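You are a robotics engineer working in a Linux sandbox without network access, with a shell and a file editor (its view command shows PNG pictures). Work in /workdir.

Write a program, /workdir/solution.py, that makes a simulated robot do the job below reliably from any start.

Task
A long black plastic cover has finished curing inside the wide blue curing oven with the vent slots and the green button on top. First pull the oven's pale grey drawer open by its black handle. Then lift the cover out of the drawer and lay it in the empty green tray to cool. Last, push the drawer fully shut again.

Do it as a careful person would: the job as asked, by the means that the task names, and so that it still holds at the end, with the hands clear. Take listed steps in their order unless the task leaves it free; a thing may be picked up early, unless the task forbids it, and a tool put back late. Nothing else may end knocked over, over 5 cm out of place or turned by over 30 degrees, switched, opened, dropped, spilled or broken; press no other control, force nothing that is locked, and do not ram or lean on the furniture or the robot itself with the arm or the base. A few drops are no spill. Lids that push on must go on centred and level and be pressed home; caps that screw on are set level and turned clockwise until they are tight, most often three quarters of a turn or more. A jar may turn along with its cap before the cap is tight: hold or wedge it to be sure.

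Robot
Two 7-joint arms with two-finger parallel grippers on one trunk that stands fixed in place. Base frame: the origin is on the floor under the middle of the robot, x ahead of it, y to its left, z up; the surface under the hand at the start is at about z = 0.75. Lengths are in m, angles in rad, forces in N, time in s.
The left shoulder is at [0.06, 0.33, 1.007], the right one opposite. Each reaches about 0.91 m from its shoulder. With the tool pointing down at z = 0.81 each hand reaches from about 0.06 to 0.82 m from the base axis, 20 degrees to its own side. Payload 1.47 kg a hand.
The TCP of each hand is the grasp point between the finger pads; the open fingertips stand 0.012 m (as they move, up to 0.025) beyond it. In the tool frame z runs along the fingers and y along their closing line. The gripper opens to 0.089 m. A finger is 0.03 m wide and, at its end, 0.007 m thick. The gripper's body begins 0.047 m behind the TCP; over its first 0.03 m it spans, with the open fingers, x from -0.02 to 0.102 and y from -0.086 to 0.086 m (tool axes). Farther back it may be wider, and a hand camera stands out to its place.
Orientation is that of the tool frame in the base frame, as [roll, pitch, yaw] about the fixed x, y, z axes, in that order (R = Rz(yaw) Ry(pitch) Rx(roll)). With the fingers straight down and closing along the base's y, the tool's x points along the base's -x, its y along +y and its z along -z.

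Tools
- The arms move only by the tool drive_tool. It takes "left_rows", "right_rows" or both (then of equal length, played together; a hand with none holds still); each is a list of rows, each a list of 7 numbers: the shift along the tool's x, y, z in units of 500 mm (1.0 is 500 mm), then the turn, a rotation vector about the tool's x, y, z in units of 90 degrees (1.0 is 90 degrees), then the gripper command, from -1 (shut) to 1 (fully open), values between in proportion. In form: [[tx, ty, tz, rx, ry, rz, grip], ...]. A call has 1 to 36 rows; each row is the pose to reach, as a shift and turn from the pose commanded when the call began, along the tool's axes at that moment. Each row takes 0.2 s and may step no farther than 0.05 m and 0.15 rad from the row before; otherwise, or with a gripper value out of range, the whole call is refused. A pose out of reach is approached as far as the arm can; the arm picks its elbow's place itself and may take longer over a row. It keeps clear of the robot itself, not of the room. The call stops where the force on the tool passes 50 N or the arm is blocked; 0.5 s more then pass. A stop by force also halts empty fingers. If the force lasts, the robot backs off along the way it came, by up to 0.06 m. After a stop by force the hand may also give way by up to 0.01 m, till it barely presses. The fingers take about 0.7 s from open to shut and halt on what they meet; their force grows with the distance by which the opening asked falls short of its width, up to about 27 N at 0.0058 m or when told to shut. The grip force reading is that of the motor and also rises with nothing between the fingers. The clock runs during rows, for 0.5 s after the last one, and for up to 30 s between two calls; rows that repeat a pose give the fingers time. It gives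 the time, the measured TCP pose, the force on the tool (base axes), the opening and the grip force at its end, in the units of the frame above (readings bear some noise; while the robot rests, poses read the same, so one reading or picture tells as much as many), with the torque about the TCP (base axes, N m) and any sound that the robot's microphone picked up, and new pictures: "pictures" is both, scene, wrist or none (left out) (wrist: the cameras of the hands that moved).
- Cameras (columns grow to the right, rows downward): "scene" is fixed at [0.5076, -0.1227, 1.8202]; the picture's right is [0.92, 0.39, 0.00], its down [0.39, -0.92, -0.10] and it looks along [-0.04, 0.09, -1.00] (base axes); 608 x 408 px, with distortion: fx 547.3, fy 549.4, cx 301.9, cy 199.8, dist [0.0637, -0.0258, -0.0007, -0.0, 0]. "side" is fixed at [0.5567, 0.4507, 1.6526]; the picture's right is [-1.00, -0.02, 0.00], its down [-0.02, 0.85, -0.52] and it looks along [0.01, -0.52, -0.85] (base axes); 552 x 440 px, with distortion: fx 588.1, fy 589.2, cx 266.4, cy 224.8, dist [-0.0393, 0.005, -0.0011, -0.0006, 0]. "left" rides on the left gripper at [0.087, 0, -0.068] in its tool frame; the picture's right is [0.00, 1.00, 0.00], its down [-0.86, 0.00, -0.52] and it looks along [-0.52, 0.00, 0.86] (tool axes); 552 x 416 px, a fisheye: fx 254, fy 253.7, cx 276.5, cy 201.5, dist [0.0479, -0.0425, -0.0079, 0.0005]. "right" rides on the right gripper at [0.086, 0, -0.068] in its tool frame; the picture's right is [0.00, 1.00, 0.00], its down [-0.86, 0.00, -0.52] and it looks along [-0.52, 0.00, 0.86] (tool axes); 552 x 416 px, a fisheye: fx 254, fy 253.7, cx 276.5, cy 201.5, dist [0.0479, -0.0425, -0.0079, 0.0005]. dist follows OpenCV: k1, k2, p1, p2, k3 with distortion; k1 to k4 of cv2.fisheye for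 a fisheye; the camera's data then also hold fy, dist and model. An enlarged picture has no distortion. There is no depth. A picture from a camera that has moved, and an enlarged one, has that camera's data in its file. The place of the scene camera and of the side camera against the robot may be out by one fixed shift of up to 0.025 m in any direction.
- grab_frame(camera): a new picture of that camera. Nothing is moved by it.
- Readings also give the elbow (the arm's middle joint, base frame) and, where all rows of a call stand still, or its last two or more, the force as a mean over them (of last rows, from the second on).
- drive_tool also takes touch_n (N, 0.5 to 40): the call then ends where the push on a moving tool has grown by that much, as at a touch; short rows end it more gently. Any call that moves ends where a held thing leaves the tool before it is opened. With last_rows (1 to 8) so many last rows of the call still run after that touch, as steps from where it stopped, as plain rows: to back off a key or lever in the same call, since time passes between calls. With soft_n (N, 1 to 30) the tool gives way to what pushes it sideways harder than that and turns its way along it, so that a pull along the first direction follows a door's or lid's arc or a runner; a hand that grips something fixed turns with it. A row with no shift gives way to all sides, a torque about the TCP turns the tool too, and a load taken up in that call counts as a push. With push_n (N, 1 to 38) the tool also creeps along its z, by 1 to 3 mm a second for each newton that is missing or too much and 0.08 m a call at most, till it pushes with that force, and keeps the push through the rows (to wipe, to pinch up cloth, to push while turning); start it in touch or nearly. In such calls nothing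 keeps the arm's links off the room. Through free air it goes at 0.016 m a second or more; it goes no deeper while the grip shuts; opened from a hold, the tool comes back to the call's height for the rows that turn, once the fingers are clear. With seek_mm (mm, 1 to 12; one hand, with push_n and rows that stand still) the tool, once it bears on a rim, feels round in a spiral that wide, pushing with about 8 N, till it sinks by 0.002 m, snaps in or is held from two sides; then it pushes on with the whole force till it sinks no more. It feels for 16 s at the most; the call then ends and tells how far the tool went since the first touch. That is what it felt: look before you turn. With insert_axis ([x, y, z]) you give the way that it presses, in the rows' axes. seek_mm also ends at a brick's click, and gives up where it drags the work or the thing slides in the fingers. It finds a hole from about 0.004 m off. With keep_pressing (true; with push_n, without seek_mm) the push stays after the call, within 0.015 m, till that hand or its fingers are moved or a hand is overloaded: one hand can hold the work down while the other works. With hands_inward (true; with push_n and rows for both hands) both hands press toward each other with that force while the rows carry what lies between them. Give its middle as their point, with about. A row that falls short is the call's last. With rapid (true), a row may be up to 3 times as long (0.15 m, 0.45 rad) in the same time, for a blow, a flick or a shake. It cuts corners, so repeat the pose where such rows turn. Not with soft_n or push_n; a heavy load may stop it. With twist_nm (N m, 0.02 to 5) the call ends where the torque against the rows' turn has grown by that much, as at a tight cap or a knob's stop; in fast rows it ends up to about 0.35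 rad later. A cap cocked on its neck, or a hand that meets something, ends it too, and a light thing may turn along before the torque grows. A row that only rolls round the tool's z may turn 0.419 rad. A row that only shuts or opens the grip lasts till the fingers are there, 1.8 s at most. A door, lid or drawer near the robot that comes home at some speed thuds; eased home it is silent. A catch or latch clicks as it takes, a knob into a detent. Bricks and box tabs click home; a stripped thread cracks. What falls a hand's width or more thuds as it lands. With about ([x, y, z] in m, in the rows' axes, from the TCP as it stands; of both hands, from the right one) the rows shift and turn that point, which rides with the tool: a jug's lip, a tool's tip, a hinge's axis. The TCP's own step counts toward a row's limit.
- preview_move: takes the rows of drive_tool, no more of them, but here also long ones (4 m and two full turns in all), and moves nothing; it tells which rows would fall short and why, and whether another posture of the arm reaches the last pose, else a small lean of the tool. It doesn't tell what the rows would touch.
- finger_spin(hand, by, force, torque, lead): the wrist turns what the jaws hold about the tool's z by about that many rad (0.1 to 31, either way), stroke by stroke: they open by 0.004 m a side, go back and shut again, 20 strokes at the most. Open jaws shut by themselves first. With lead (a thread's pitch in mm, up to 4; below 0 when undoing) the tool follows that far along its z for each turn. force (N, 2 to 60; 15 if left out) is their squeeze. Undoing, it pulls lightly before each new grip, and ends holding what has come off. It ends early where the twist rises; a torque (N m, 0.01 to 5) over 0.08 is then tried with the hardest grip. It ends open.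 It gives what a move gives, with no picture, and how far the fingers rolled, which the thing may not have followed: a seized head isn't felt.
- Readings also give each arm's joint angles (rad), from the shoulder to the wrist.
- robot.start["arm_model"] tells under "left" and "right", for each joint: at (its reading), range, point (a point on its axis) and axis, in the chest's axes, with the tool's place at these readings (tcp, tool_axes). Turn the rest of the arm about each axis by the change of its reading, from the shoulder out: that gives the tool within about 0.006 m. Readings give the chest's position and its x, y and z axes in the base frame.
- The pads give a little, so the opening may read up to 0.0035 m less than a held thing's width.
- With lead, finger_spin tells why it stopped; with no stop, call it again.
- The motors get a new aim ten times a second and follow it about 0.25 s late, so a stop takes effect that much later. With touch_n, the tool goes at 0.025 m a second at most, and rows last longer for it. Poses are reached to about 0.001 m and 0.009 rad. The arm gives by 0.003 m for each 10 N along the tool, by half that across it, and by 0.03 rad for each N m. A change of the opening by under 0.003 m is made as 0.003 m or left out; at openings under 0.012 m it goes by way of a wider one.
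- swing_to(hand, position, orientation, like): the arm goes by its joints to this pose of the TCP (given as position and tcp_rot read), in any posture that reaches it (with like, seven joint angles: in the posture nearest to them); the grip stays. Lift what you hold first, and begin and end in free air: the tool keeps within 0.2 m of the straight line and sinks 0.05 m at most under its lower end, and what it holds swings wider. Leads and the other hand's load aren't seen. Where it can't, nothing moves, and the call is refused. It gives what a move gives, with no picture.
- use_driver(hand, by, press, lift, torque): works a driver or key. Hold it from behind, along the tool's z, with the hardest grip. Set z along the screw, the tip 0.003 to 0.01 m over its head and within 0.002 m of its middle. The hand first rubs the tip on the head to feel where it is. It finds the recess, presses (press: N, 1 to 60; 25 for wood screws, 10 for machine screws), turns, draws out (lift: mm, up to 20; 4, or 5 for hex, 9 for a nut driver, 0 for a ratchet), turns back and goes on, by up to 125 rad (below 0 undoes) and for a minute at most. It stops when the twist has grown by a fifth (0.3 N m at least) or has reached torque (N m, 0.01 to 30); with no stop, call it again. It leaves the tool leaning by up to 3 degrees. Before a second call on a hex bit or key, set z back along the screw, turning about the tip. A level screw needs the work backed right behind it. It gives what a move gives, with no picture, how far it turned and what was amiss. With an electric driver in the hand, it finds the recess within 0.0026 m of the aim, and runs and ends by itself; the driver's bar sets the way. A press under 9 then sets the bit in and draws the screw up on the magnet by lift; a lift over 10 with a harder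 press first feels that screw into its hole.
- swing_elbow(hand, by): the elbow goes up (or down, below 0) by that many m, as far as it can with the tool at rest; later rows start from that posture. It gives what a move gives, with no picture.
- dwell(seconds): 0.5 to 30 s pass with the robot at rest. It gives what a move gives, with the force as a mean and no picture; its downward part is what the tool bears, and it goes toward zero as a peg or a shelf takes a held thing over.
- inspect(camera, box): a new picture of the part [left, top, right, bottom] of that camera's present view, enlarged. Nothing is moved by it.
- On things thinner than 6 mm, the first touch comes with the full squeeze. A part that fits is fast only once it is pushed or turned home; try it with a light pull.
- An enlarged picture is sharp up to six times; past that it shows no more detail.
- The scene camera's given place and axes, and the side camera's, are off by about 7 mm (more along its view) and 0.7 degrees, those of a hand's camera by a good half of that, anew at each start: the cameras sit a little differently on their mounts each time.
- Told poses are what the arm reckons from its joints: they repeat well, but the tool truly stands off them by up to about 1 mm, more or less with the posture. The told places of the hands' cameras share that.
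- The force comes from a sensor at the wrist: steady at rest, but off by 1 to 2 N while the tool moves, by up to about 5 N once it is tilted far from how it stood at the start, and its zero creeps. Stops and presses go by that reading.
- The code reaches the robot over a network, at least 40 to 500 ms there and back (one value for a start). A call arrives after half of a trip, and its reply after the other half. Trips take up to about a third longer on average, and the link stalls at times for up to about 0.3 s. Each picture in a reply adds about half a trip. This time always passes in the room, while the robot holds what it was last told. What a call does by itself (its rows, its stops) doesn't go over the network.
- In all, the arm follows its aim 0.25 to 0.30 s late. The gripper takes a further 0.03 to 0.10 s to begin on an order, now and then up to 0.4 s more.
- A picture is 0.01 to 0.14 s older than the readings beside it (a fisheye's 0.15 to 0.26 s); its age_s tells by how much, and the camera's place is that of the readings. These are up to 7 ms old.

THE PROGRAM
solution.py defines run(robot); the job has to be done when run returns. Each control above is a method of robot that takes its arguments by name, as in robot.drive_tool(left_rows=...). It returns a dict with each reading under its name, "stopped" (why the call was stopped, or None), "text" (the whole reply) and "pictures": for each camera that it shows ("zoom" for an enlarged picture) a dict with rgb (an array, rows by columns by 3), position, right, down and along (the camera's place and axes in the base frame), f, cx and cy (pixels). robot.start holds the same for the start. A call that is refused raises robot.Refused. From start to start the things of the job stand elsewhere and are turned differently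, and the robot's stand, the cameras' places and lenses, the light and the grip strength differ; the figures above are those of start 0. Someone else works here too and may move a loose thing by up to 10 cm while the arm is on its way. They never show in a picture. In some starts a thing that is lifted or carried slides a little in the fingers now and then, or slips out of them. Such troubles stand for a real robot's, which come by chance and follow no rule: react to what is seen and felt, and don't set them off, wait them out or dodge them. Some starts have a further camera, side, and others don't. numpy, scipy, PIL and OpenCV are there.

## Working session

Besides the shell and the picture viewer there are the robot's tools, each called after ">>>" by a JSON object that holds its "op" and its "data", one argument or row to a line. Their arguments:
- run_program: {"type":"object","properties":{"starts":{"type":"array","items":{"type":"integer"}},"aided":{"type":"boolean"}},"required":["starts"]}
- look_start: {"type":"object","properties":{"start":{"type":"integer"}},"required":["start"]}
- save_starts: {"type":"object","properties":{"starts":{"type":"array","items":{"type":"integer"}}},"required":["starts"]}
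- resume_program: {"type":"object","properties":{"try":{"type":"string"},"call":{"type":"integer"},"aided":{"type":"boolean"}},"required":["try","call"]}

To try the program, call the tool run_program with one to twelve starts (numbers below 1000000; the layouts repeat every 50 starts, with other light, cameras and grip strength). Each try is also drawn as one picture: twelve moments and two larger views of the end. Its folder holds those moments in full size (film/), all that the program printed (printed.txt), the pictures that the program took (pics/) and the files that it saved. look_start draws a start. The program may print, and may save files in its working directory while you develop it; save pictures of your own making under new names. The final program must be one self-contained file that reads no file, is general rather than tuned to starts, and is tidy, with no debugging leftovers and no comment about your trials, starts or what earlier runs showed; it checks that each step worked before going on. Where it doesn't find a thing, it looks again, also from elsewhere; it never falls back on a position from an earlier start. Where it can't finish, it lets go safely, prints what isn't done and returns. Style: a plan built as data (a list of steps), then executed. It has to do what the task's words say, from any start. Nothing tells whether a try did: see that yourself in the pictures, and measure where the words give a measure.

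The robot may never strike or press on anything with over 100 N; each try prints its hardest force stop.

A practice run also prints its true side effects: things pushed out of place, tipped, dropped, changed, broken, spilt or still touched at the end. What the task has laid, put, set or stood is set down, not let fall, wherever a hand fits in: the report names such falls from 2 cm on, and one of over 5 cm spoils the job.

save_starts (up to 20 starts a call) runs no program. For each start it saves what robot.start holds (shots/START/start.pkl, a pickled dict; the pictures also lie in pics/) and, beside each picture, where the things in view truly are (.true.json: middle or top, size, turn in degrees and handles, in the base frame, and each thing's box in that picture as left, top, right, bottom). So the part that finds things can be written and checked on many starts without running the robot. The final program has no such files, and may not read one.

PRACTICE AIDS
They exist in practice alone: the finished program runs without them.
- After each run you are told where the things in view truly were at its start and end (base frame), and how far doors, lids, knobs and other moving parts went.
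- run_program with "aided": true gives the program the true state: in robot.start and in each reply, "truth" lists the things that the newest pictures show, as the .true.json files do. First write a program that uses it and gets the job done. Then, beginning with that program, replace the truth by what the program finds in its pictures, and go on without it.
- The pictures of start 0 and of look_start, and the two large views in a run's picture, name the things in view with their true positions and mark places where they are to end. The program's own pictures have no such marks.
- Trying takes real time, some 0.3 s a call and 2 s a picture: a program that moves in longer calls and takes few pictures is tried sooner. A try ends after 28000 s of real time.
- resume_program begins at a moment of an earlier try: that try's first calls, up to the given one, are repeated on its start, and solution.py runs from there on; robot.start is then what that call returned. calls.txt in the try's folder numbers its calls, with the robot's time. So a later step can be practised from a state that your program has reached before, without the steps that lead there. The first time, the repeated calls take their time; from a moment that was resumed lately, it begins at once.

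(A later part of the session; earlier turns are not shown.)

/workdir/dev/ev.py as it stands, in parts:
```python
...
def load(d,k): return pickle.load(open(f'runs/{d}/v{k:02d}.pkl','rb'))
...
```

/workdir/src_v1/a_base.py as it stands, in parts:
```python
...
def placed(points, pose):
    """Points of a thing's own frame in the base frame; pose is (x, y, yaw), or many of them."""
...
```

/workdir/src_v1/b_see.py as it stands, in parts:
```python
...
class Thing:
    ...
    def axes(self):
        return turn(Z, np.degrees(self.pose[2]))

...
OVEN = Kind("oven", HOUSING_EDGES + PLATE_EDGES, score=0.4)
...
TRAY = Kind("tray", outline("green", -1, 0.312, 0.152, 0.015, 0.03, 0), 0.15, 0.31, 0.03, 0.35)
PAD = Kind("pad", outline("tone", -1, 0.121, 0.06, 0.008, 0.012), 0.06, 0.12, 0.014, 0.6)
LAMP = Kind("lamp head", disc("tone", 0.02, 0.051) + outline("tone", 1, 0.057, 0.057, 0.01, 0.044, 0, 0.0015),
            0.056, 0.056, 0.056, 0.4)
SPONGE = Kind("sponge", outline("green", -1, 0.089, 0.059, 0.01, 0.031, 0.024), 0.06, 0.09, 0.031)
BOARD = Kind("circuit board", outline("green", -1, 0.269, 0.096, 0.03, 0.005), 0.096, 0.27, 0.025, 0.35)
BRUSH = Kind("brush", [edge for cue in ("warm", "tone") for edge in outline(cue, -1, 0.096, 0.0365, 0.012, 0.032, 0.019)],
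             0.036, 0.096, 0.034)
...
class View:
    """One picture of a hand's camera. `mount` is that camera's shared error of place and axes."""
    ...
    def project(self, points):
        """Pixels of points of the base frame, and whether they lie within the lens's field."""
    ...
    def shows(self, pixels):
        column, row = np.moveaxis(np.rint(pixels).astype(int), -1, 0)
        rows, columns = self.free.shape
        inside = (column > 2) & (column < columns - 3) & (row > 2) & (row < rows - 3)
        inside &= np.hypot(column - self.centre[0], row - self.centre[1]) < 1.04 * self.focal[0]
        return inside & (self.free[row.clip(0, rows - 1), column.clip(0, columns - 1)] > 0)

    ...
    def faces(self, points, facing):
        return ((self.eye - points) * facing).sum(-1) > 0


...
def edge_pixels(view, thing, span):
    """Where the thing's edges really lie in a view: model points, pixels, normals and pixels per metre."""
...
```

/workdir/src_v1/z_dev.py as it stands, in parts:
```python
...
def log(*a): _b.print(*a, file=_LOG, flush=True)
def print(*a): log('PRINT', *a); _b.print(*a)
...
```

```bash
cd /workdir && cat src/b_see.py; cat src/z_dev.py
```

```text
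# ---------------------------------------------------------------- what the things look like

@dataclass
class Edge:
    """Points of an edge, the way it runs, the way `cue` rises across it, and whence it is seen."""
    cue: str
    points: np.ndarray
    along: np.ndarray
    rising: np.ndarray
    facing: np.ndarray


def straight(cue, start, end, count, rising, facing=Z):
    points = np.linspace(start, end, count)
    return Edge(cue, points, *(np.tile(v, (count, 1)) for v in (unit(points[-1] - points[0]), rising, facing)))


def outline(cue, sign, length, width, corner, top, foot=None, taper=0.0):
    """The sides of a rounded rectangle that is long in y; `sign` is 1 where the cue is higher outside.

    With `foot` it is the silhouette: the top of the far sides and the foot, set in by `taper`, of the near ones.
    """
    edges = []
    for out, run, depth, span in ((X, Y, width, length), (Y, X, length, width)):
        reach = span / 2 - corner
        for n in (out, -out):
            for z, inset, facing in ([(top, 0, Z)] if foot is None else [(top, 0, -n), (foot, taper, n)]):
                middle = n * (depth / 2 - inset) + z * Z
                edges.append(straight(cue, middle - reach * run, middle + reach * run,
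                                      int(reach / 0.008) + 3, sign * n, facing))
    return edges


def disc(cue, radius, z):
    """The four quarters of a circle inside which the cue is higher."""
    edges = []
    for angles in np.linspace(0, 2 * np.pi, 16, endpoint=False).reshape(4, 4):
        out = np.c_[np.cos(angles), np.sin(angles), 0 * angles]
        edges.append(Edge(cue, radius * out + z * Z, np.cross(Z, out), -out, np.tile(Z, (4, 1))))
    return edges


@dataclass
class Kind:
    """A kind of thing: its edges in its own frame (z from its foot) and its size."""
    name: str
    edges: list
    width: float = 0.0
    length: float = 0.0
    height: float = 0.0
    score: float = 0.5

    @property
    def period(self):
        """The least turn, in degrees, after which it looks the same."""
        return 90 if self.width == self.length else 180

    @property
    def footprint(self):
        """Half sizes of the ground that it takes up, alone and with the fingers at its sides."""
        return np.array([(self.width / 2, self.length / 2), (self.width / 2 + 0.0135, 0.016)])


@dataclass(eq=False)
class Thing:
    kind: Kind
    pose: np.ndarray
    foot: float = BENCH

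    def point(self, x=0.0, y=0.0, z=0.0):
        return placed(np.array([[x, y, z + self.foot]]), self.pose)[0]

    @property
    def axes(self):
        return turn(Z, np.degrees(self.pose[2]))

    def local(self, points):
        return (points - self.point()) @ self.axes

    def corners(self, margin=0.0):
        return rectangle(self.kind.footprint[0] + margin, self.pose) + self.foot * Z

    def rim(self):
        corners = self.corners()
        return np.concatenate([np.linspace(a, b, 30) for a, b in zip(corners, np.roll(corners, 1, 0))])

    def solid(self, margin=0.0):
        x, y = self.kind.footprint[0] + margin
        return self, (-x, -y), (x, y), self.kind.height


# The oven's frame lies on the bench under the middle of the shut handle, x into the oven.
HANDLE_Z, HANDLE_HALF, HANDLE_BAR, TRAVEL = 0.052, 0.066, 0.0116, 0.17
PLATE_FRONT, PLATE_BACK, PLATE_HALF, PLATE_FOOT, PLATE_TOP = 0.035, 0.045, 0.178, 0.008, 0.086
OVEN_FRONT, OVEN_BACK, OVEN_HALF, OVEN_TOP = 0.047, 0.27, 0.184, 0.125
PAN_BACK, PAN_HALF, PAN_FLOOR, PAN_LIP = 0.227, 0.167, 0.019, 0.030
TRAY_FLOOR = 0.004

HOUSING_EDGES = (
    [straight("tone", (OVEN_FRONT, -0.08, z), (OVEN_FRONT, 0.08, z), 10, s * Z, -X) for z, s in ((0.095, 1), (0.114, -1))]
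    + [straight("tone", (OVEN_FRONT, s * 0.094, 0.1), (OVEN_FRONT, s * 0.094, 0.109), 4, -s * Y, -X) for s in (-1, 1)]
    + [straight("blue", (0.07, s * OVEN_HALF, OVEN_TOP), (0.2, s * OVEN_HALF, OVEN_TOP), 8, -s * Y, -s * Y) for s in (-1, 1)])
PLATE_EDGES = (
    [straight("tone", (PLATE_FRONT, -0.16, PLATE_FOOT), (PLATE_FRONT, 0.16, PLATE_FOOT), 16, Z, -X),
     straight("tone", (PLATE_BACK, -0.16, PLATE_TOP), (PLATE_BACK, 0.16, PLATE_TOP), 16, -X)]
    + [straight("tone", (PLATE_FRONT, s * PLATE_HALF, 0.018), (PLATE_FRONT, s * PLATE_HALF, 0.076), 7, -s * Y, -X) for s in (-1, 1)])

OVEN = Kind("oven", HOUSING_EDGES + PLATE_EDGES, score=0.4)
DRAWER = Kind("drawer", PLATE_EDGES)
COVER = Kind("cover", outline("tone", 1, 0.198, 0.067, 0.02, 0.021, 0), 0.07, 0.2, 0.022, 0.65)
TRAY = Kind("tray", outline("green", -1, 0.312, 0.152, 0.015, 0.03, 0), 0.15, 0.31, 0.03, 0.35)
PAD = Kind("pad", outline("tone", -1, 0.121, 0.06, 0.008, 0.012), 0.06, 0.12, 0.014, 0.6)
LAMP = Kind("lamp head", disc("tone", 0.02, 0.051) + outline("tone", 1, 0.057, 0.057, 0.01, 0.044, 0, 0.0015),
            0.056, 0.056, 0.056, 0.4)
SPONGE = Kind("sponge", outline("green", -1, 0.089, 0.059, 0.01, 0.031, 0.024), 0.06, 0.09, 0.031)
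BOARD = Kind("circuit board", outline("green", -1, 0.269, 0.096, 0.03, 0.005), 0.096, 0.27, 0.025, 0.35)
BRUSH = Kind("brush", [edge for cue in ("warm", "tone") for edge in outline(cue, -1, 0.096, 0.0365, 0.012, 0.032, 0.019)],
             0.036, 0.096, 0.034)


# ---------------------------------------------------------------- seeing

class View:
    """One picture of a hand's camera. `mount` is that camera's shared error of place and axes."""

    def __init__(self, reply, side, mount):
        picture = reply["pictures"][side]
        self.mount = mount
        self.told = (np.array(picture["position"], float), np.c_[picture["right"], picture["down"], picture["along"]])
        self.focal = np.array([picture["f"], picture["fy"]])
        self.centre = np.array([picture["cx"], picture["cy"]])
        self.lens = np.array(picture["dist"][:4])
        rgb = cv2.GaussianBlur(picture["rgb"].astype(np.float32), (0, 0), 0.8)
        grey = rgb.mean(2)
        plain = rgb[(np.ptp(rgb, axis=2) < 0.25 * grey) & (grey > 20) & (grey < 230)]
        red, green, blue = np.moveaxis(np.log(rgb * (plain.mean() / plain.mean(0)) + 12), 2, 0)
        self.cues = {"tone": np.log(grey + 12), "green": 2 * (green - np.maximum(red, blue)),
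                     "blue": 1.5 * (blue - red), "warm": 1.5 * (red - blue)}
        self.tool = np.array(reply[side + "_position"]), Rotation.from_euler("xyz", reply[side + "_tcp_rot"]).as_matrix()
        self.free = np.ones(grey.shape, np.uint8)
        fingers, body = gripper_boxes(max(reply[side + "_width"], 0))
        for box in fingers + body[:8]:
            self.hide(box @ self.tool[1].T + self.tool[0])

    def hide(self, points):
        """Disregard the part of the picture that a solid with these corners fills."""
        pixels, ahead = self.project(points)
        if ahead.sum() > 2:
            hull = cv2.convexHull(pixels[ahead].astype(np.int32))
            cv2.fillConvexPoly(self.free, hull, 0)
            cv2.polylines(self.free, [hull], True, 0, 24)

    @property
    def eye(self):
        return self.told[0] + self.told[1] @ self.mount[:3]

    def project(self, points):
        """Pixels of points of the base frame, and whether they lie within the lens's field."""
        local = (points - self.eye) @ (self.told[1] @ Rotation.from_rotvec(self.mount[3:]).as_matrix())
        radius = np.hypot(local[..., 0], local[..., 1]) + 1e-9
        angle = np.arctan2(radius, local[..., 2])
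        bent = np.minimum(angle, 1.3)
        bent = bent * np.polyval([*self.lens[::-1], 1], bent * bent)
        return local[..., :2] * (bent / radius)[..., None] * self.focal + self.centre, angle < 1.3

    def shows(self, pixels):
        column, row = np.moveaxis(np.rint(pixels).astype(int), -1, 0)
        rows, columns = self.free.shape
        inside = (column > 2) & (column < columns - 3) & (row > 2) & (row < rows - 3)
        inside &= np.hypot(column - self.centre[0], row - self.centre[1]) < 1.04 * self.focal[0]
        return inside & (self.free[row.clip(0, rows - 1), column.clip(0, columns - 1)] > 0)

    def sample(self, cue, pixels):
        return map_coordinates(self.cues[cue], [pixels[..., 1], pixels[..., 0]], order=1, mode="nearest")

    def faces(self, points, facing):
        return ((self.eye - points) * facing).sum(-1) > 0


def match(views, kind, poses, foot, spread):
    """How well the kind's edges show at each pose, from -1 to 1; an edge no view shows counts as 0."""
    turns = poses * (0, 0, 1)
    total, weight = np.zeros(len(poses)), np.zeros(len(poses))
    for edge in kind.edges:
        points = placed(edge.points + foot * Z, poses)
        rising, facing = placed(edge.rising, turns), placed(edge.facing, turns)
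        rise, seen, due = 0.0, 0.0, 0.0
        for view in views:
            high, low = (view.project(points + s * spread * rising)[0] for s in (1, -1))
            faces = view.faces(points, facing)
            good = faces & view.shows(high) & view.shows(low)
            rise += (np.tanh((view.sample(edge.cue, high) - view.sample(edge.cue, low)) / 0.35) * good).sum(1)
            seen += good.sum(1)
            due += faces.mean(1) / len(views)
        total += due * rise / np.maximum(seen, 0.6 * len(edge.points))
        weight += due
    return total / weight


def search(views, kind, middle, reach, yaws, foot=BENCH, step=0.008, count=1, trust=0.0):
    """Up to `count` things of this kind within `reach` (x, y) of `middle` (x, y, yaw), best first.

    `trust` is the score that a pose gains by agreeing with `middle`.
    """
    def rate(poses, *spreads):
        agreement = np.exp(-(((poses - middle) / (0.008, 0.008, 0.15)) ** 2).sum(1))
        return np.mean([match(views, kind, poses, foot, spread) for spread in spreads], 0) + trust * agreement

    ticks = [step * np.arange(-round(r / step), round(r / step) + 1) for r in reach]
    centres = placed(np.array(list(itertools.product(*ticks, [0]))), middle)
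    poses = np.array([centres + (0, 0, middle[2] + yaw) for yaw in np.radians(yaws)])
    scores = np.array([rate(layer, 0.8 * step) for layer in poses])
    leaders = scores.max(0).argsort()[-16 * count:]
    seeds = poses[scores.argmax(0)[leaders], leaders]
    nudges = np.array(list(itertools.product((-1, 0, 1), repeat=3))) * (step / 2, step / 2, 0.07)
    for size in (1, 0.7, 0.5, 0.3, 0.15):
        near = seeds[:, None] + size * nudges
        scores = rate(near.reshape(-1, 3), 0.0015, 0.004).reshape(len(seeds), -1)
        seeds = near[np.arange(len(seeds)), scores.argmax(1)]
    things = []
    for score, pose in sorted(zip(scores.max(1), seeds), key=lambda entry: -entry[0]):
        if score > kind.score and all(np.hypot(*(pose - thing.pose)[:2]) > 0.8 * kind.width for thing in things):
            things.append(Thing(kind, pose, foot))
    return things[:count]


def edge_pixels(view, thing, span):
    """Where the thing's edges really lie in a view: model points, pixels, normals and pixels per metre."""
    parts = []
    steps = np.linspace(-1, 1, 41)
    for edge in thing.kind.edges:
        own = edge.points + thing.foot * Z
        points = placed(own, thing.pose)
        along, rising, facing = (v @ thing.axes.T for v in (edge.along, edge.rising, edge.facing))
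        pixels = view.project(points)[0]
        normal = unit(view.project(points + 1e-3 * along)[0] - pixels)[:, ::-1] * (1, -1)
        normal *= np.sign(((view.project(points + 1e-3 * rising)[0] - pixels) * normal).sum(1))[:, None]
        scale = view.focal[0] / np.linalg.norm(points - view.eye, axis=1)
        line = pixels[:, None] + (np.maximum(2, span * scale)[:, None] * steps)[..., None] * normal[:, None]
        high, low = (view.sample(edge.cue, line + s * normal[:, None]) for s in (0.7, -0.7))
        slope = np.exp(high / 2) - np.exp(low / 2) if edge.cue == "tone" else high - low
        peak = (slope * np.exp(-0.5 * steps ** 2)).argmax(1)
        at = np.arange(len(peak)), peak
        good = (peak > 0) & (peak < len(steps) - 1) & ((high - low)[at] > 0.06)
        good &= view.shows(line[at]) & view.faces(points, facing)
        parts.append([own[good], line[at][good], normal[good], scale[good]])
    return [np.concatenate(column) for column in zip(*parts)]


def refine(views, things, blocks, spans=(0.003, 0.002, 0.002)):
    """Adjust `blocks` (things' poses, cameras' mounts) in place till the things' edges fit the views."""
    stiffness = np.concatenate([(20, 20, 2) if len(b) == 3 else (150, 150, 150, 100, 100, 100) for b in blocks])
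    prior = np.concatenate([b if len(b) == 3 else np.zeros(6) for b in blocks])
    for span in spans:
        seen = [(view, thing, *edge_pixels(view, thing, span)) for view in views for thing in things]

        def misses():
            return np.concatenate([((view.project(placed(own, thing.pose))[0] - pixels) * normal).sum(1) / scale * 1e3
                                   for view, thing, own, pixels, normal, scale in seen])

        miss, slopes = misses(), []
        for block in blocks:
            for i in range(len(block)):
                block[i] += 1e-5
                slopes.append((misses() - miss) / 1e-5)
                block[i] -= 1e-5
        slopes, change = np.array(slopes).T, np.zeros(len(prior))
        offset = np.concatenate(blocks) - prior
        for softness in (400 * span, 300 * span, 300 * span):
            weighted = slopes.T / (1 + ((miss + slopes @ change) / softness) ** 2)
            change = -np.linalg.solve(weighted @ slopes + np.diag(stiffness ** 2), weighted @ miss + stiffness ** 2 * offset)
        for block, part in zip(blocks, np.split(change, np.cumsum([len(b) for b in blocks])[:-1])):
            block += part


class BenchMap:
    """A grid that tells where the bench is bare and how high things stand; unknown ones count as tall as wide."""
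    CELL, TALL = 0.002, 0.12

    def __init__(self, views, things, oven):
        self.origin = oven.point()[:2] - (0.62, 0.5)
        cells = self.cells = np.moveaxis(np.indices((340, 450)), 0, -1) * self.CELL + self.origin
        points = np.dstack([cells, np.full(cells.shape[:2], BENCH)])
        busy, weight = 1.6e-3, 1e-3
        for view in views:
            pixels = view.project(points)[0]
            off = np.linalg.norm(cells - view.eye[:2], axis=2)
            seen = view.shows(pixels) & (off < 0.3)
            tone, green, warm = (cv2.medianBlur(view.sample(cue, pixels), 5) for cue in ("tone", "green", "warm"))
            tone = cv2.morphologyEx(tone, cv2.MORPH_OPEN, np.ones((3, 3)))
            rough = cv2.morphologyEx(tone, cv2.MORPH_GRADIENT, np.ones((5, 5)))
            unlike = np.max([rough / 0.42, green / 0.25, abs(warm) / 0.35, (np.median(tone[seen]) - tone) / 0.75], 0)
            trust = seen * np.exp(-(off / 0.13) ** 2)
            busy, weight = busy + unlike.clip(0, 1.6) * trust, weight + trust
        _, labels, stats, _ = cv2.connectedComponentsWithStats((busy > weight).astype(np.uint8))
        bare = ((labels == 0) | (stats[labels, cv2.CC_STAT_AREA] < 20)).astype(np.uint8)
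        for thing in things:
            self.paint(bare, thing.corners(0.014), 1)
        bare = cv2.morphologyEx(bare, cv2.MORPH_OPEN, cv2.getStructuringElement(cv2.MORPH_ELLIPSE, (17, 17)))
        _, labels, stats, _ = cv2.connectedComponentsWithStats(bare)
        unknown = (labels != 1 + stats[1:, cv2.CC_STAT_AREA].argmax()).astype(np.uint8)
        for front, half in ((PLATE_FRONT - 0.025, OVEN_HALF), (-HANDLE_BAR / 2, HANDLE_HALF)):
            self.paint(unknown, np.array([oven.point(x, y) for x in (front, OVEN_BACK) for y in (-half, half)]), 1)
        _, labels, stats, _ = cv2.connectedComponentsWithStats(unknown)
        self.clutter = unknown * np.minimum(np.sqrt(stats[labels, cv2.CC_STAT_AREA]) * self.CELL, self.TALL)

    def index(self, points):
        return np.rint((points[..., :2] - self.origin) / self.CELL).astype(int).clip(0, (339, 449))

    def paint(self, grid, corners, value):
        cv2.fillConvexPoly(grid, cv2.convexHull(self.index(corners)[:, ::-1].astype(np.int32)), value)

    def heights(self, things):
        grid = np.zeros(self.clutter.shape, np.float32)
        for thing in sorted(things, key=lambda thing: thing.kind.height):
            self.paint(grid, thing.corners(), thing.kind.height)
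        return np.maximum(grid, self.clutter.astype(np.float32))

    def under(self, grid, halves, axes):
        """For each cell, the grid's highest value under rectangles of these half sizes centred on it."""
        size = int(np.hypot(*halves.max(0)) / self.CELL) + 1
        offsets = np.moveaxis(np.indices((2 * size + 1,) * 2) - size, 0, -1) * self.CELL
        kernel = (abs(offsets @ axes[:2, :2])[:, :, None] <= halves).all(-1).any(-1)
        return cv2.dilate(grid, kernel.astype(np.uint8), borderValue=self.TALL)


# ======================= development logging
import pickle as _pickle, builtins as _b, sys as _sys, time as _time
_LOG = open('log.txt', 'w')
def log(*a): _b.print(*a, file=_LOG, flush=True)
def print(*a): log('PRINT', *a); _b.print(*a)
np.set_printoptions(precision=4, suppress=True, linewidth=200)
_NAMES = {'oven':'curing box drawer','drawer':'curing box drawer','cover':'black yoke cover','tray':'green pass tray','pad':'alcohol pad','lamp head':'lamp head','sponge':'sponge','brush':'board brush','circuit board':'driver board'}
_TRUTH = []
def _callers():
    f = _sys._getframe(2); names = []
    while f and f.f_code.co_name != 'perform':
        if f.f_code.co_name not in ('drive', 'call', '<listcomp>', '<lambda>', 'wrapped'): names.append(f.f_code.co_name)
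        f = f.f_back
    return '/'.join(names[::-1])
class _Robot:
    def __init__(s, r): s.r = r; s.start = r.start; s.Refused = r.Refused; s.n = 0; s.k = 0; s.last = r.start; _TRUTH.append(r.start.get('truth', []))
    def __getattr__(s, name):
        def call(**kw):
            L = getattr(s.r, name)(**kw); s.n += 1
            if L.get('pictures'):
                _pickle.dump({**s.last, **L}, open(f'v{s.k:02d}.pkl', 'wb')); log(f'VIEW {s.k} call {s.n}', _callers(), kw.get('camera')); s.k += 1
                _TRUTH.append(L.get('truth', []))
            if name in ('drive_tool', 'swing_to'):
                s.last = L; h = 'left' if 'left_rows' in kw else 'right'
                extra = [l for l in L['text'].split('\n') if not l.startswith(('left_', 'right_', 'chest', 'time_s', 'stops so', 'right joints', 'left joints', 'stopped'))]
                log(f'  {s.n}', L['time_s'], _callers(), L[h + '_position'], 'F', L[h + '_ft_force'], 'w', L[h + '_width'], 'q', L[h + '_joint angles'][:2], 'SWING' * (name == 'swing_to'), (L['stopped'] or '')[:75], extra or '')
            return L
        return call
def _err(th):
    for T in _TRUTH[::-1]:
        c = [t for t in T if t['name'] == _NAMES[th.kind.name] and 'centre' in t]
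        if not c: continue
        if th.kind in (OVEN, DRAWER): return np.round(np.r_[(th.pose[:2] - (np.array(c[0]['handles'][0][:2]) + [c[0]['now'] * (th.kind is OVEN), 0])) * 1e3, np.degrees(th.pose[2])], 1)
        t = min(c, key=lambda t: np.hypot(*(th.pose[:2] - t['centre'][:2]))); per = 90 if th.kind is LAMP else 180
        if th.kind is LAMP and np.hypot(*(th.pose[:2] - t['centre'][:2])) > .03 and T is not _TRUTH[0]: continue
        return np.round(np.r_[(th.pose[:2] - t['centre'][:2]) * 1e3, (np.degrees(th.pose[2]) - (t.get('yaw', 90) - (0 if th.kind in (TRAY, BOARD) else 90)) + per / 2) % per - per / 2], 1)
_search, _refine, _best_grip, _best_route, _run = search, refine, best_grip, best_route, run
def search(views, kind, *a, **k):
    t0 = _time.time(); r = shown = _search(views, kind, *a, **k)
    if not r: shown = [replace(t, kind=kind) for t in _search(views, replace(kind, score=-1), *a, **k)][:1]
    sc = lambda t: round(float(sum(match(views, kind, t.pose[None], t.foot, x)[0] for x in (.0015, .004)) / 2), 2)
    log('SEARCH', _callers(), kind.name, len(views), '' if r else 'NONE', [(sc(t), None if _err(t) is None else int(np.hypot(*_err(t)[:2]))) for t in shown], f'{_time.time() - t0:.1f}s')
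    return r
def refine(views, things, blocks, *a):
    _refine(views, things, blocks, *a)
    log('FIT', [(t.kind.name, t.pose.round(4).tolist(), None if _err(t) is None else _err(t).tolist()) for t in things if any(t.pose is b for b in blocks)], [(b * 1e3).round(1).tolist() for b in blocks if len(b) == 6])
def best_grip(options, thing, goal, solids):
    t0 = _time.time(); g = _best_grip(options, thing, goal, solids)
    log('GRIP', g, g and (round(float(stretch(*g.at(thing))), 3), round(float(gripper_room(*g.at(thing), g.opening, solids).min()), 4)), f'{_time.time() - t0:.1f}s'); return g
def best_route(bench, thing, heights, ends, *a):
    r = _best_route(bench, thing, heights, ends, *a)
    if len(ends) == 1:
        log('ROUTE', thing.kind.name, r[1].round(3).tolist(), round(float(r[2]), 3)); cv2.imwrite('map.png', (255 - heights * 2000).astype(np.uint8)[::-1, ::-1])
    return r
def run(robot): _run(_Robot(robot))
```

```bash
cd /workdir && ls runs/030_start35 runs/030_start35/film; cat dev/lg.sh; cat dev/ortho.py; grep -v '^  ' runs/030_start35/log.txt | cut -c1-330 | head -70
```

```text
runs/030_start35:
calls.txt
film
film.png
log.txt
map.png
pics
printed.txt
solution.py
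v00.pkl
v01.pkl
v02.pkl
v03.pkl
v04.pkl
v05.pkl
v06.pkl
v07.pkl
v08.pkl
v09.pkl
v10.pkl
v11.pkl
v12.pkl
v13.pkl
v14.pkl
v15.pkl
v16.pkl
v17.pkl
v18.pkl
v19.pkl
v20.pkl
v21.pkl
v22.pkl
v23.pkl
v24.pkl
v25.pkl
v26.pkl
v27.pkl
v28.pkl
v29.pkl
v30.pkl
v31.pkl
v32.pkl
v33.pkl
v34.pkl

runs/030_start35/film:
00_0s.png
01_22s.png
02_51s.png
03_68s.png
04_86s.png
05_104s.png
06_137s.png
07_166s.png
08_198s.png
09_235s.png
10_290s.png
11_324s.png
#!/bin/bash
# compact log: searches, fits, prints, stops
for d in "$@"; do echo "== $d"; grep -E '^(SEARCH|FIT|GRIP|ROUTE|PRINT)|stopped|\[.[a-z]' runs/$d/log.txt | sed -E "s/np.float64//g; s/'//g; s/\[-?[0-9.]+, -?[0-9.]+, -?[0-9.]+\], \[/[/g; s/stopped in row ([0-9]+) \(right hand\): the force on the tool changed by as much as/TOUCH/; s/, /,/g" | cut -c1-${W:-220}; done
import sys,pickle,cv2,numpy as np
sys.path.insert(0,'/workdir')
src=''.join(open(f'/workdir/src/{n}.py').read() for n in ('a_base','b_see','c_plan','d_act')); exec(src)
import re
d=sys.argv[1]; L=open(f'/workdir/runs/{d}/log.txt').read().split('\n')
fit=[l for l in L if l.startswith("FIT [('oven'") and 'tray' in l][0]
things,mount=eval(fit[4:].replace('] [[','], [[')); mount=np.array(mount[0])/1e3
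K={k.name:k for k in (OVEN,TRAY,PAD,LAMP,SPONGE,BOARD,BRUSH)}
things=[Thing(K[n],np.array(p)) for n,p,_ in things]
ids=[int(l.split()[1]) for l in L if l.startswith('VIEW') and 'survey' in l and 'look_down' in l]
R=[pickle.load(open(f'/workdir/runs/{d}/v{k:02d}.pkl','rb')) for k in ids]
views=[View(r,'right',mount) for r in R]
b=BenchMap(views,things[1:],things[0])
pts=np.dstack([b.cells,np.full(b.cells.shape[:2],BENCH)]); ims=[]
for v,r in list(zip(views,R))[:2]:
    px=v.project(pts)[0].astype(np.float32)
    im=cv2.remap(r['pictures']['right']['rgb'],px[...,0],px[...,1],cv2.INTER_LINEAR)
    im=(255*(im/255.)**0.6).astype(np.uint8)
    im=cv2.resize(im,None,fx=3,fy=3)
    c=cv2.resize((b.clutter>0).astype(np.uint8),None,fx=3,fy=3,interpolation=cv2.INTER_NEAREST)
    im[cv2.morphologyEx(c,cv2.MORPH_GRADIENT,np.ones((2,2)))>0]=(255,0,0)
    ims.append(im[480:1020,200:800])
cv2.imwrite('/workdir/pics/m.png',np.hstack(ims)[...,::-1]); print('origin',b.origin+(0.32,0.1333),'px=0.667mm rows=x cols=y', [v.eye.round(3) for v in views[:2]])
VIEW 0 call 6 survey/find_oven/look_from/view right
SEARCH survey/find_oven oven 1  [(0.74, 10)] 0.5s
VIEW 1 call 8 survey/find_oven/look_from/view right
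FIT [('oven', [0.8546, -0.0317, 0.0094], [1.6, -11.7, 0.5])] [[0.0, -0.8, 1.3, -8.6, -4.6, -5.1]]
VIEW 2 call 10 survey/look_down/look_from/view right
VIEW 3 call 12 survey/look_down/look_from/view right
VIEW 4 call 14 survey/look_down/look_from/view right
VIEW 5 call 16 survey/look_down/look_from/view right
FIT [('oven', [0.8493, -0.0291, 0.0037], [-3.7, -9.1, 0.2])] [[2.8, -1.9, -3.2, -5.3, -6.6, -3.3]]
SEARCH survey/find_tray tray 4  [(0.55, 10)] 1.6s
SEARCH survey circuit board 4  [(0.47, 7)] 0.6s
SEARCH survey pad 4  [(0.95, 7)] 0.6s
SEARCH survey sponge 4  [(0.83, 6)] 1.0s
SEARCH survey brush 4  [(0.85, 7)] 1.8s
SEARCH survey lamp head 4  [(0.59, 5), (0.53, 5)] 1.9s
FIT [('oven', [0.8502, -0.0272, 0.003], [-2.8, -7.2, 0.2]), ('tray', [0.4944, 0.1514, -0.0068], [-7.6, 1.4, -0.4]), ('circuit board', [0.5291, -0.1364, -1.5355], [-4.9, 3.6, 0.0]), ('pad', [0.7536, 0.1038, 0.0021], [-4.4, 3.8, 0.1]), ('sponge', [0.6836, 0.008, -0.0077], [-3.4, 3.0, -0.4]), ('brush', [0.6878, 0.1342, 0.0096], [-4
VIEW 6 call 18 survey/view left
FIT [] [[4.3, 10.8, -20.9, 14.0, 0.5, -1.3]]
GRIP Grip(spot=(0, 0), width=0.036, opening=0.054, depth=0.0020000000000000018, lean=35, cant=0.0, bias=0.0, heading=0.0) (0.634, 0.006) 0.3s
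VIEW 7 call 21 relocate/take/look_from/view right
SEARCH relocate/take/sight brush 1  [(0.95, 2)] 0.1s
FIT [('brush', [0.6899, 0.1316, -0.003], [-2.1, 1.6, -0.2])] []
ROUTE brush [[0.69, 0.131], [0.657, 0.125], [0.624, 0.119]] 0.012
VIEW 8 call 33 relocate/view right
SEARCH relocate/sight brush 1  [(0.95, 2)] 0.3s
FIT [('brush', [0.6215, 0.1204, 0.009], [-2.5, 1.4, 0.5])] []
GRIP None None 0.0s
GRIP None None 0.0s
GRIP None None 0.0s
PRINT set the pad aside: no clear grip on the pad is in reach
PRINT Not done: set the pad aside
GRIP Grip(spot=(0, 0), width=0.056, opening=0.071, depth=0.024, lean=10, cant=0.0, bias=0.0014999999999999996, heading=0.0) (0.61, 0.0119) 0.2s
VIEW 9 call 37 relocate/take/look_from/view right
SEARCH relocate/take/sight lamp head 1  [(0.65, 4)] 0.1s
FIT [('lamp head', [0.7089, -0.0972, 0.1385], [-3.1, 2.8, -0.1])] []
ROUTE lamp head [[0.711, -0.097], [0.641, -0.069], [0.57, -0.041]] 0.043
VIEW 10 call 49 relocate/view right
SEARCH relocate/sight lamp head 1  [(0.78, 4)] 0.2s
FIT [('lamp head', [0.567, -0.0414, 0.0088], [-3.0, 2.6, 0.5])] []
GRIP Grip(spot=(0, 0), width=0.056, opening=0.074, depth=0.024, lean=5, cant=0.0, bias=0.0, heading=0.0) (0.595, 0.0145) 0.0s
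VIEW 11 call 52 relocate/take/look_from/view right
SEARCH relocate/take/sight lamp head 1  [(0.75, 3)] 0.1s
FIT [('lamp head', [0.7202, -0.1715, -0.1732], [-1.8, 3.5, 0.1])] []
ROUTE lamp head [[0.72, -0.172], [0.709, -0.199], [0.698, -0.225]] 0.012
VIEW 12 call 65 relocate/view right
SEARCH relocate/sight lamp head 1  [(0.63, 4)] 0.2s
FIT [('lamp head', [0.6952, -0.2202, 0.0017], [-2.8, 3.8, 0.1])] []
VIEW 13 call 77 move_cover/find_cover/look_down/look_from/view right
SEARCH move_cover/find_cover cover 1  [(1.0, 5)] 0.2s
FIT [('cover', [0.8099, 0.0358, 0.0128], [-4.1, 2.8, -0.3])] []
GRIP Grip(spot=(0.099, -0.008), width=0.003, opening=0.016, depth=0.005, lean=np.float64(22.5), cant=0, bias=0.0, heading=-90) (0.634, 0.0051) 1.1s
VIEW 14 call 79 move_cover/take/look_from/view right
SEARCH move_cover/take/sight cover 1  [(0.86, 5)] 0.1s
FIT [('cover', [0.8154, 0.0386, 0.0136], [1.4, 5.6, -0.2])] []
GRIP Grip(spot=(0.099, -0.008), width=0.003, opening=0.016, depth=0.005, lean=np.float64(25.0), cant=0, bias=0.0, heading=-90) (0.631, 0.0068) 0.8s
VIEW 15 call 81 move_cover/take/look_from/view right
SEARCH move_cover/take/sight cover 1  [(0.86, 5)] 0.1s
FIT [('cover', [0.8176, 0.0382, 0.0113], [3.6, 5.2, -0.4])] []
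PRINT lay the cover in the green tray: the fingers did not get hold of the cover
VIEW 16 call 88 move_cover/find_cover/look_down/look_from/view right
SEARCH move_cover/find_cover cover 1  [(1.0, 4)] 0.2s
FIT [('cover', [0.8135, 0.0367, 0.0136], [-3.5, 2.7, -0.2])] []
GRIP Grip(spot=(0.099, -0.008), width=0.003, opening=0.016, depth=0.005, lean=np.float64(22.5), cant=0, bias=0.0, heading=-90) (0.638, 0.0087) 1.1s
VIEW 17 call 90 move_cover/take/look_from/view right
SEARCH move_cover/take/sight cover 1  [(0.85, 5)] 0.1s
FIT [('cover', [0.8174, 0.0391, 0.025], [0.4, 5.1, 0.4])] []
VIEW 18 call 99 move_cover/lay_in_tray/view left
SEARCH move_cover/lay_in_tray/sight tray 1  [(0.46, 7)] 0.6s
FIT [('tray', [0.4941, 0.1507, -0.0031], [-7.9, 0.7, -0.2])] []
VIEW 19 call 106 move_cover/find_cover/look_down/look_from/view right
```

View /workdir/runs/030_start35/film.png

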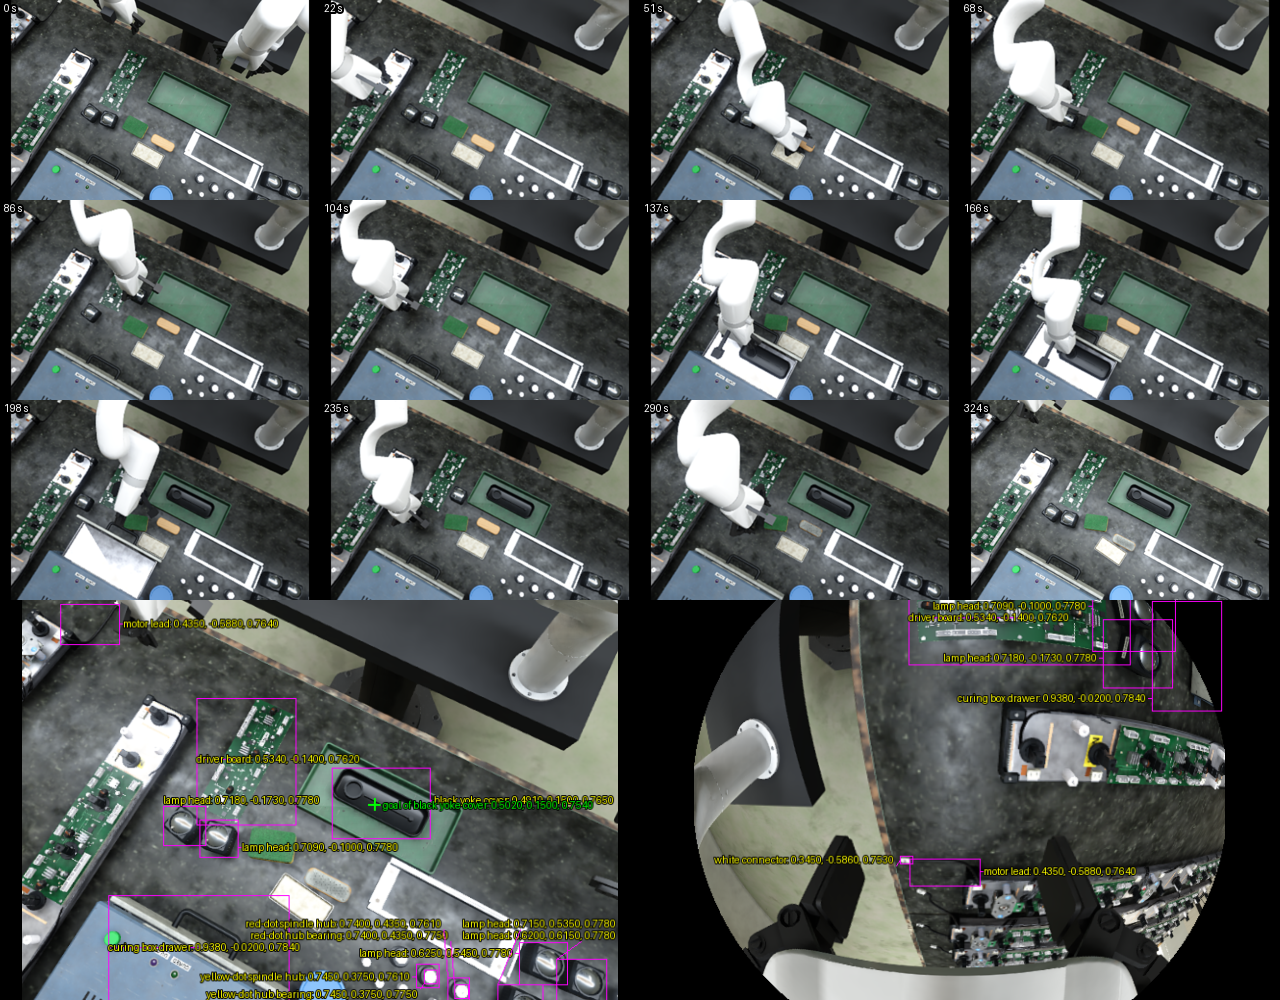

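```bash
cd /workdir && python3 - <<'E'
import pickle,cv2,numpy as np
ims=[]
for k in range(6):
    r=pickle.load(open(f'runs/030_start35/v{k:02d}.pkl','rb')); ims.append(r['pictures']['right']['rgb'])
cv2.imwrite('pics/m.png',np.vstack([np.hstack(ims[:3]),np.hstack(ims[3:])])[...,::-1])
E
```

```text
(no output)
```

View /workdir/pics/m.png

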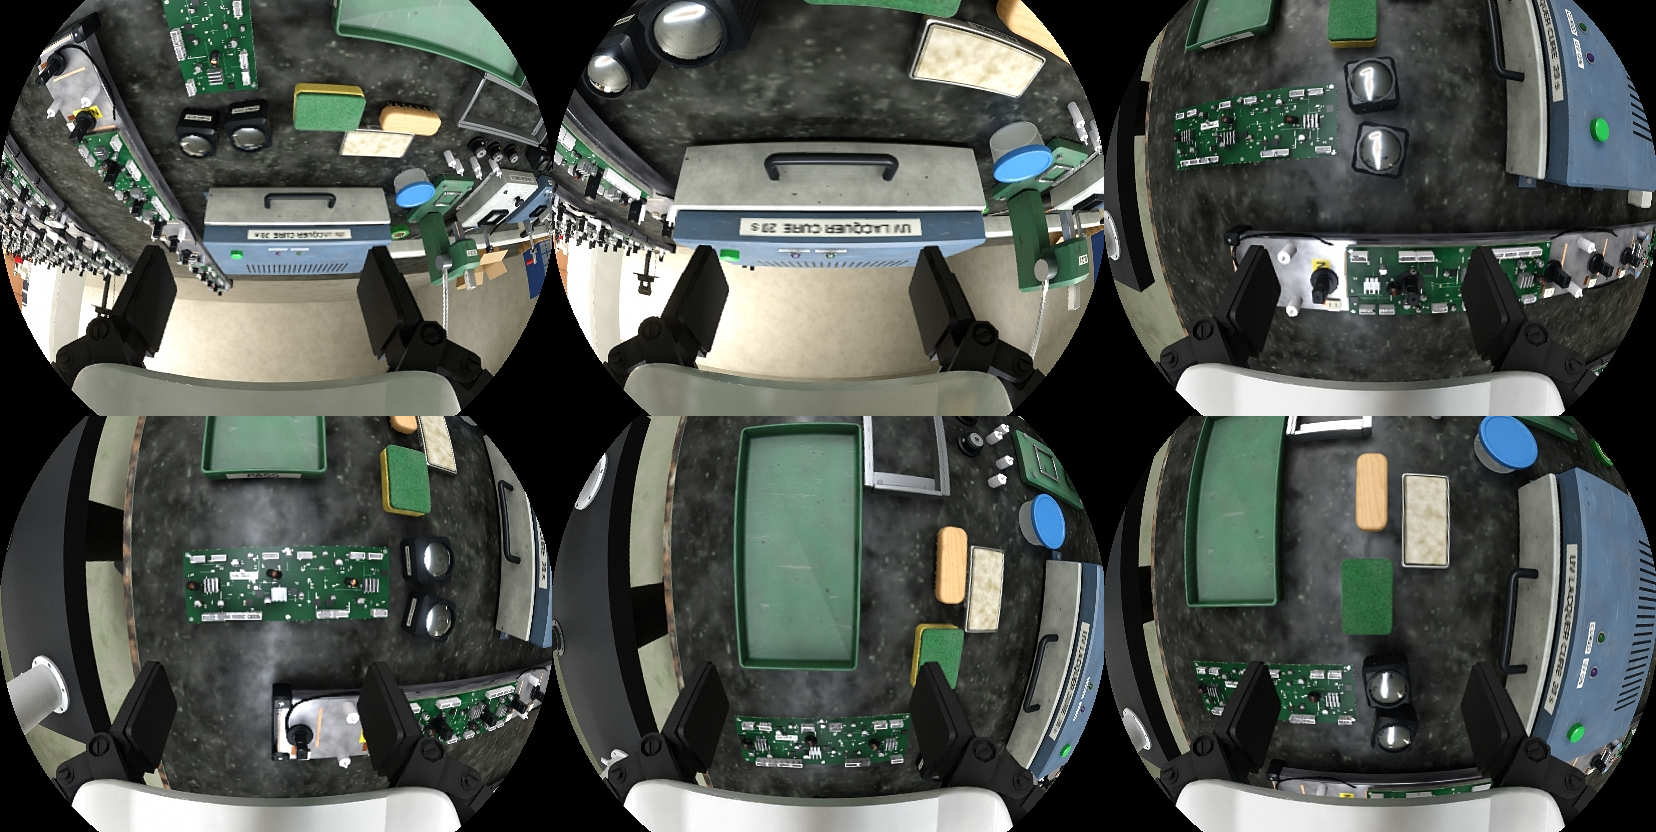

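```bash
cd /workdir && cat > dev/over.py <<'E'
import sys,pickle,cv2,numpy as np
src=''.join(open(f'/workdir/src/{n}.py').read() for n in ('a_base','b_see','c_plan','d_act')); exec(src)
d=sys.argv[1]; L=open(f'/workdir/runs/{d}/log.txt').read().split('\n')
fit=[l for l in L if l.startswith("FIT [('oven'") and 'tray' in l][0]
things,mount=eval(fit[4:].replace('] [[','], [[')); mount=np.array(mount[0])/1e3
print(things,mount)
K={k.name:k for k in (OVEN,TRAY,PAD,LAMP,SPONGE,BOARD,BRUSH)}
things=[Thing(K[n],np.array(p)) for n,p,_ in things]
ims=[]
for k in map(int,sys.argv[2:]):
    r=pickle.load(open(f'/workdir/runs/{d}/v{k:02d}.pkl','rb')); v=View(r,'right',mount)
    im=cv2.resize(r['pictures']['right']['rgb'],None,fx=2,fy=2,interpolation=cv2.INTER_CUBIC)
    for t in things:
        for e in t.kind.edges:
            p=placed(e.points+t.foot*Z,t.pose); px=v.project(p)[0]
            ok=v.faces(p,e.facing@t.axes.T)&v.shows(px)
            for q in px[ok]: cv2.circle(im,tuple(np.rint(q*2+.5).astype(int)),1,(255,0,0),-1)
        own,px,n,s=edge_pixels(v,t,0.003)
        for q in px: cv2.circle(im,tuple(np.rint(q*2+.5).astype(int)),1,(255,255,0),-1)
    ims.append(im[:640])
cv2.imwrite('/workdir/pics/m.png',np.vstack(ims)[...,::-1])
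E
python3 dev/over.py 030_start35 1 5
```

```text
[('oven', [0.8502, -0.0272, 0.003], [-2.8, -7.2, 0.2]), ('tray', [0.4944, 0.1514, -0.0068], [-7.6, 1.4, -0.4]), ('circuit board', [0.5291, -0.1364, -1.5355], [-4.9, 3.6, 0.0]), ('pad', [0.7536, 0.1038, 0.0021], [-4.4, 3.8, 0.1]), ('sponge', [0.6836, 0.008, -0.0077], [-3.4, 3.0, -0.4]), ('brush', [0.6878, 0.1342, 0.0096], [-4.2, 4.2, 0.5]), ('lamp head', [0.7185, -0.1714, -0.1822], [-3.5, 3.6, -0.4]), ('lamp head', [0.7083, -0.0972, 0.168], [-3.7, 2.8, 1.6])] [ 0.0049 -0.0018 -0.0018 -0.0061 -0.007  -0.0024]
```

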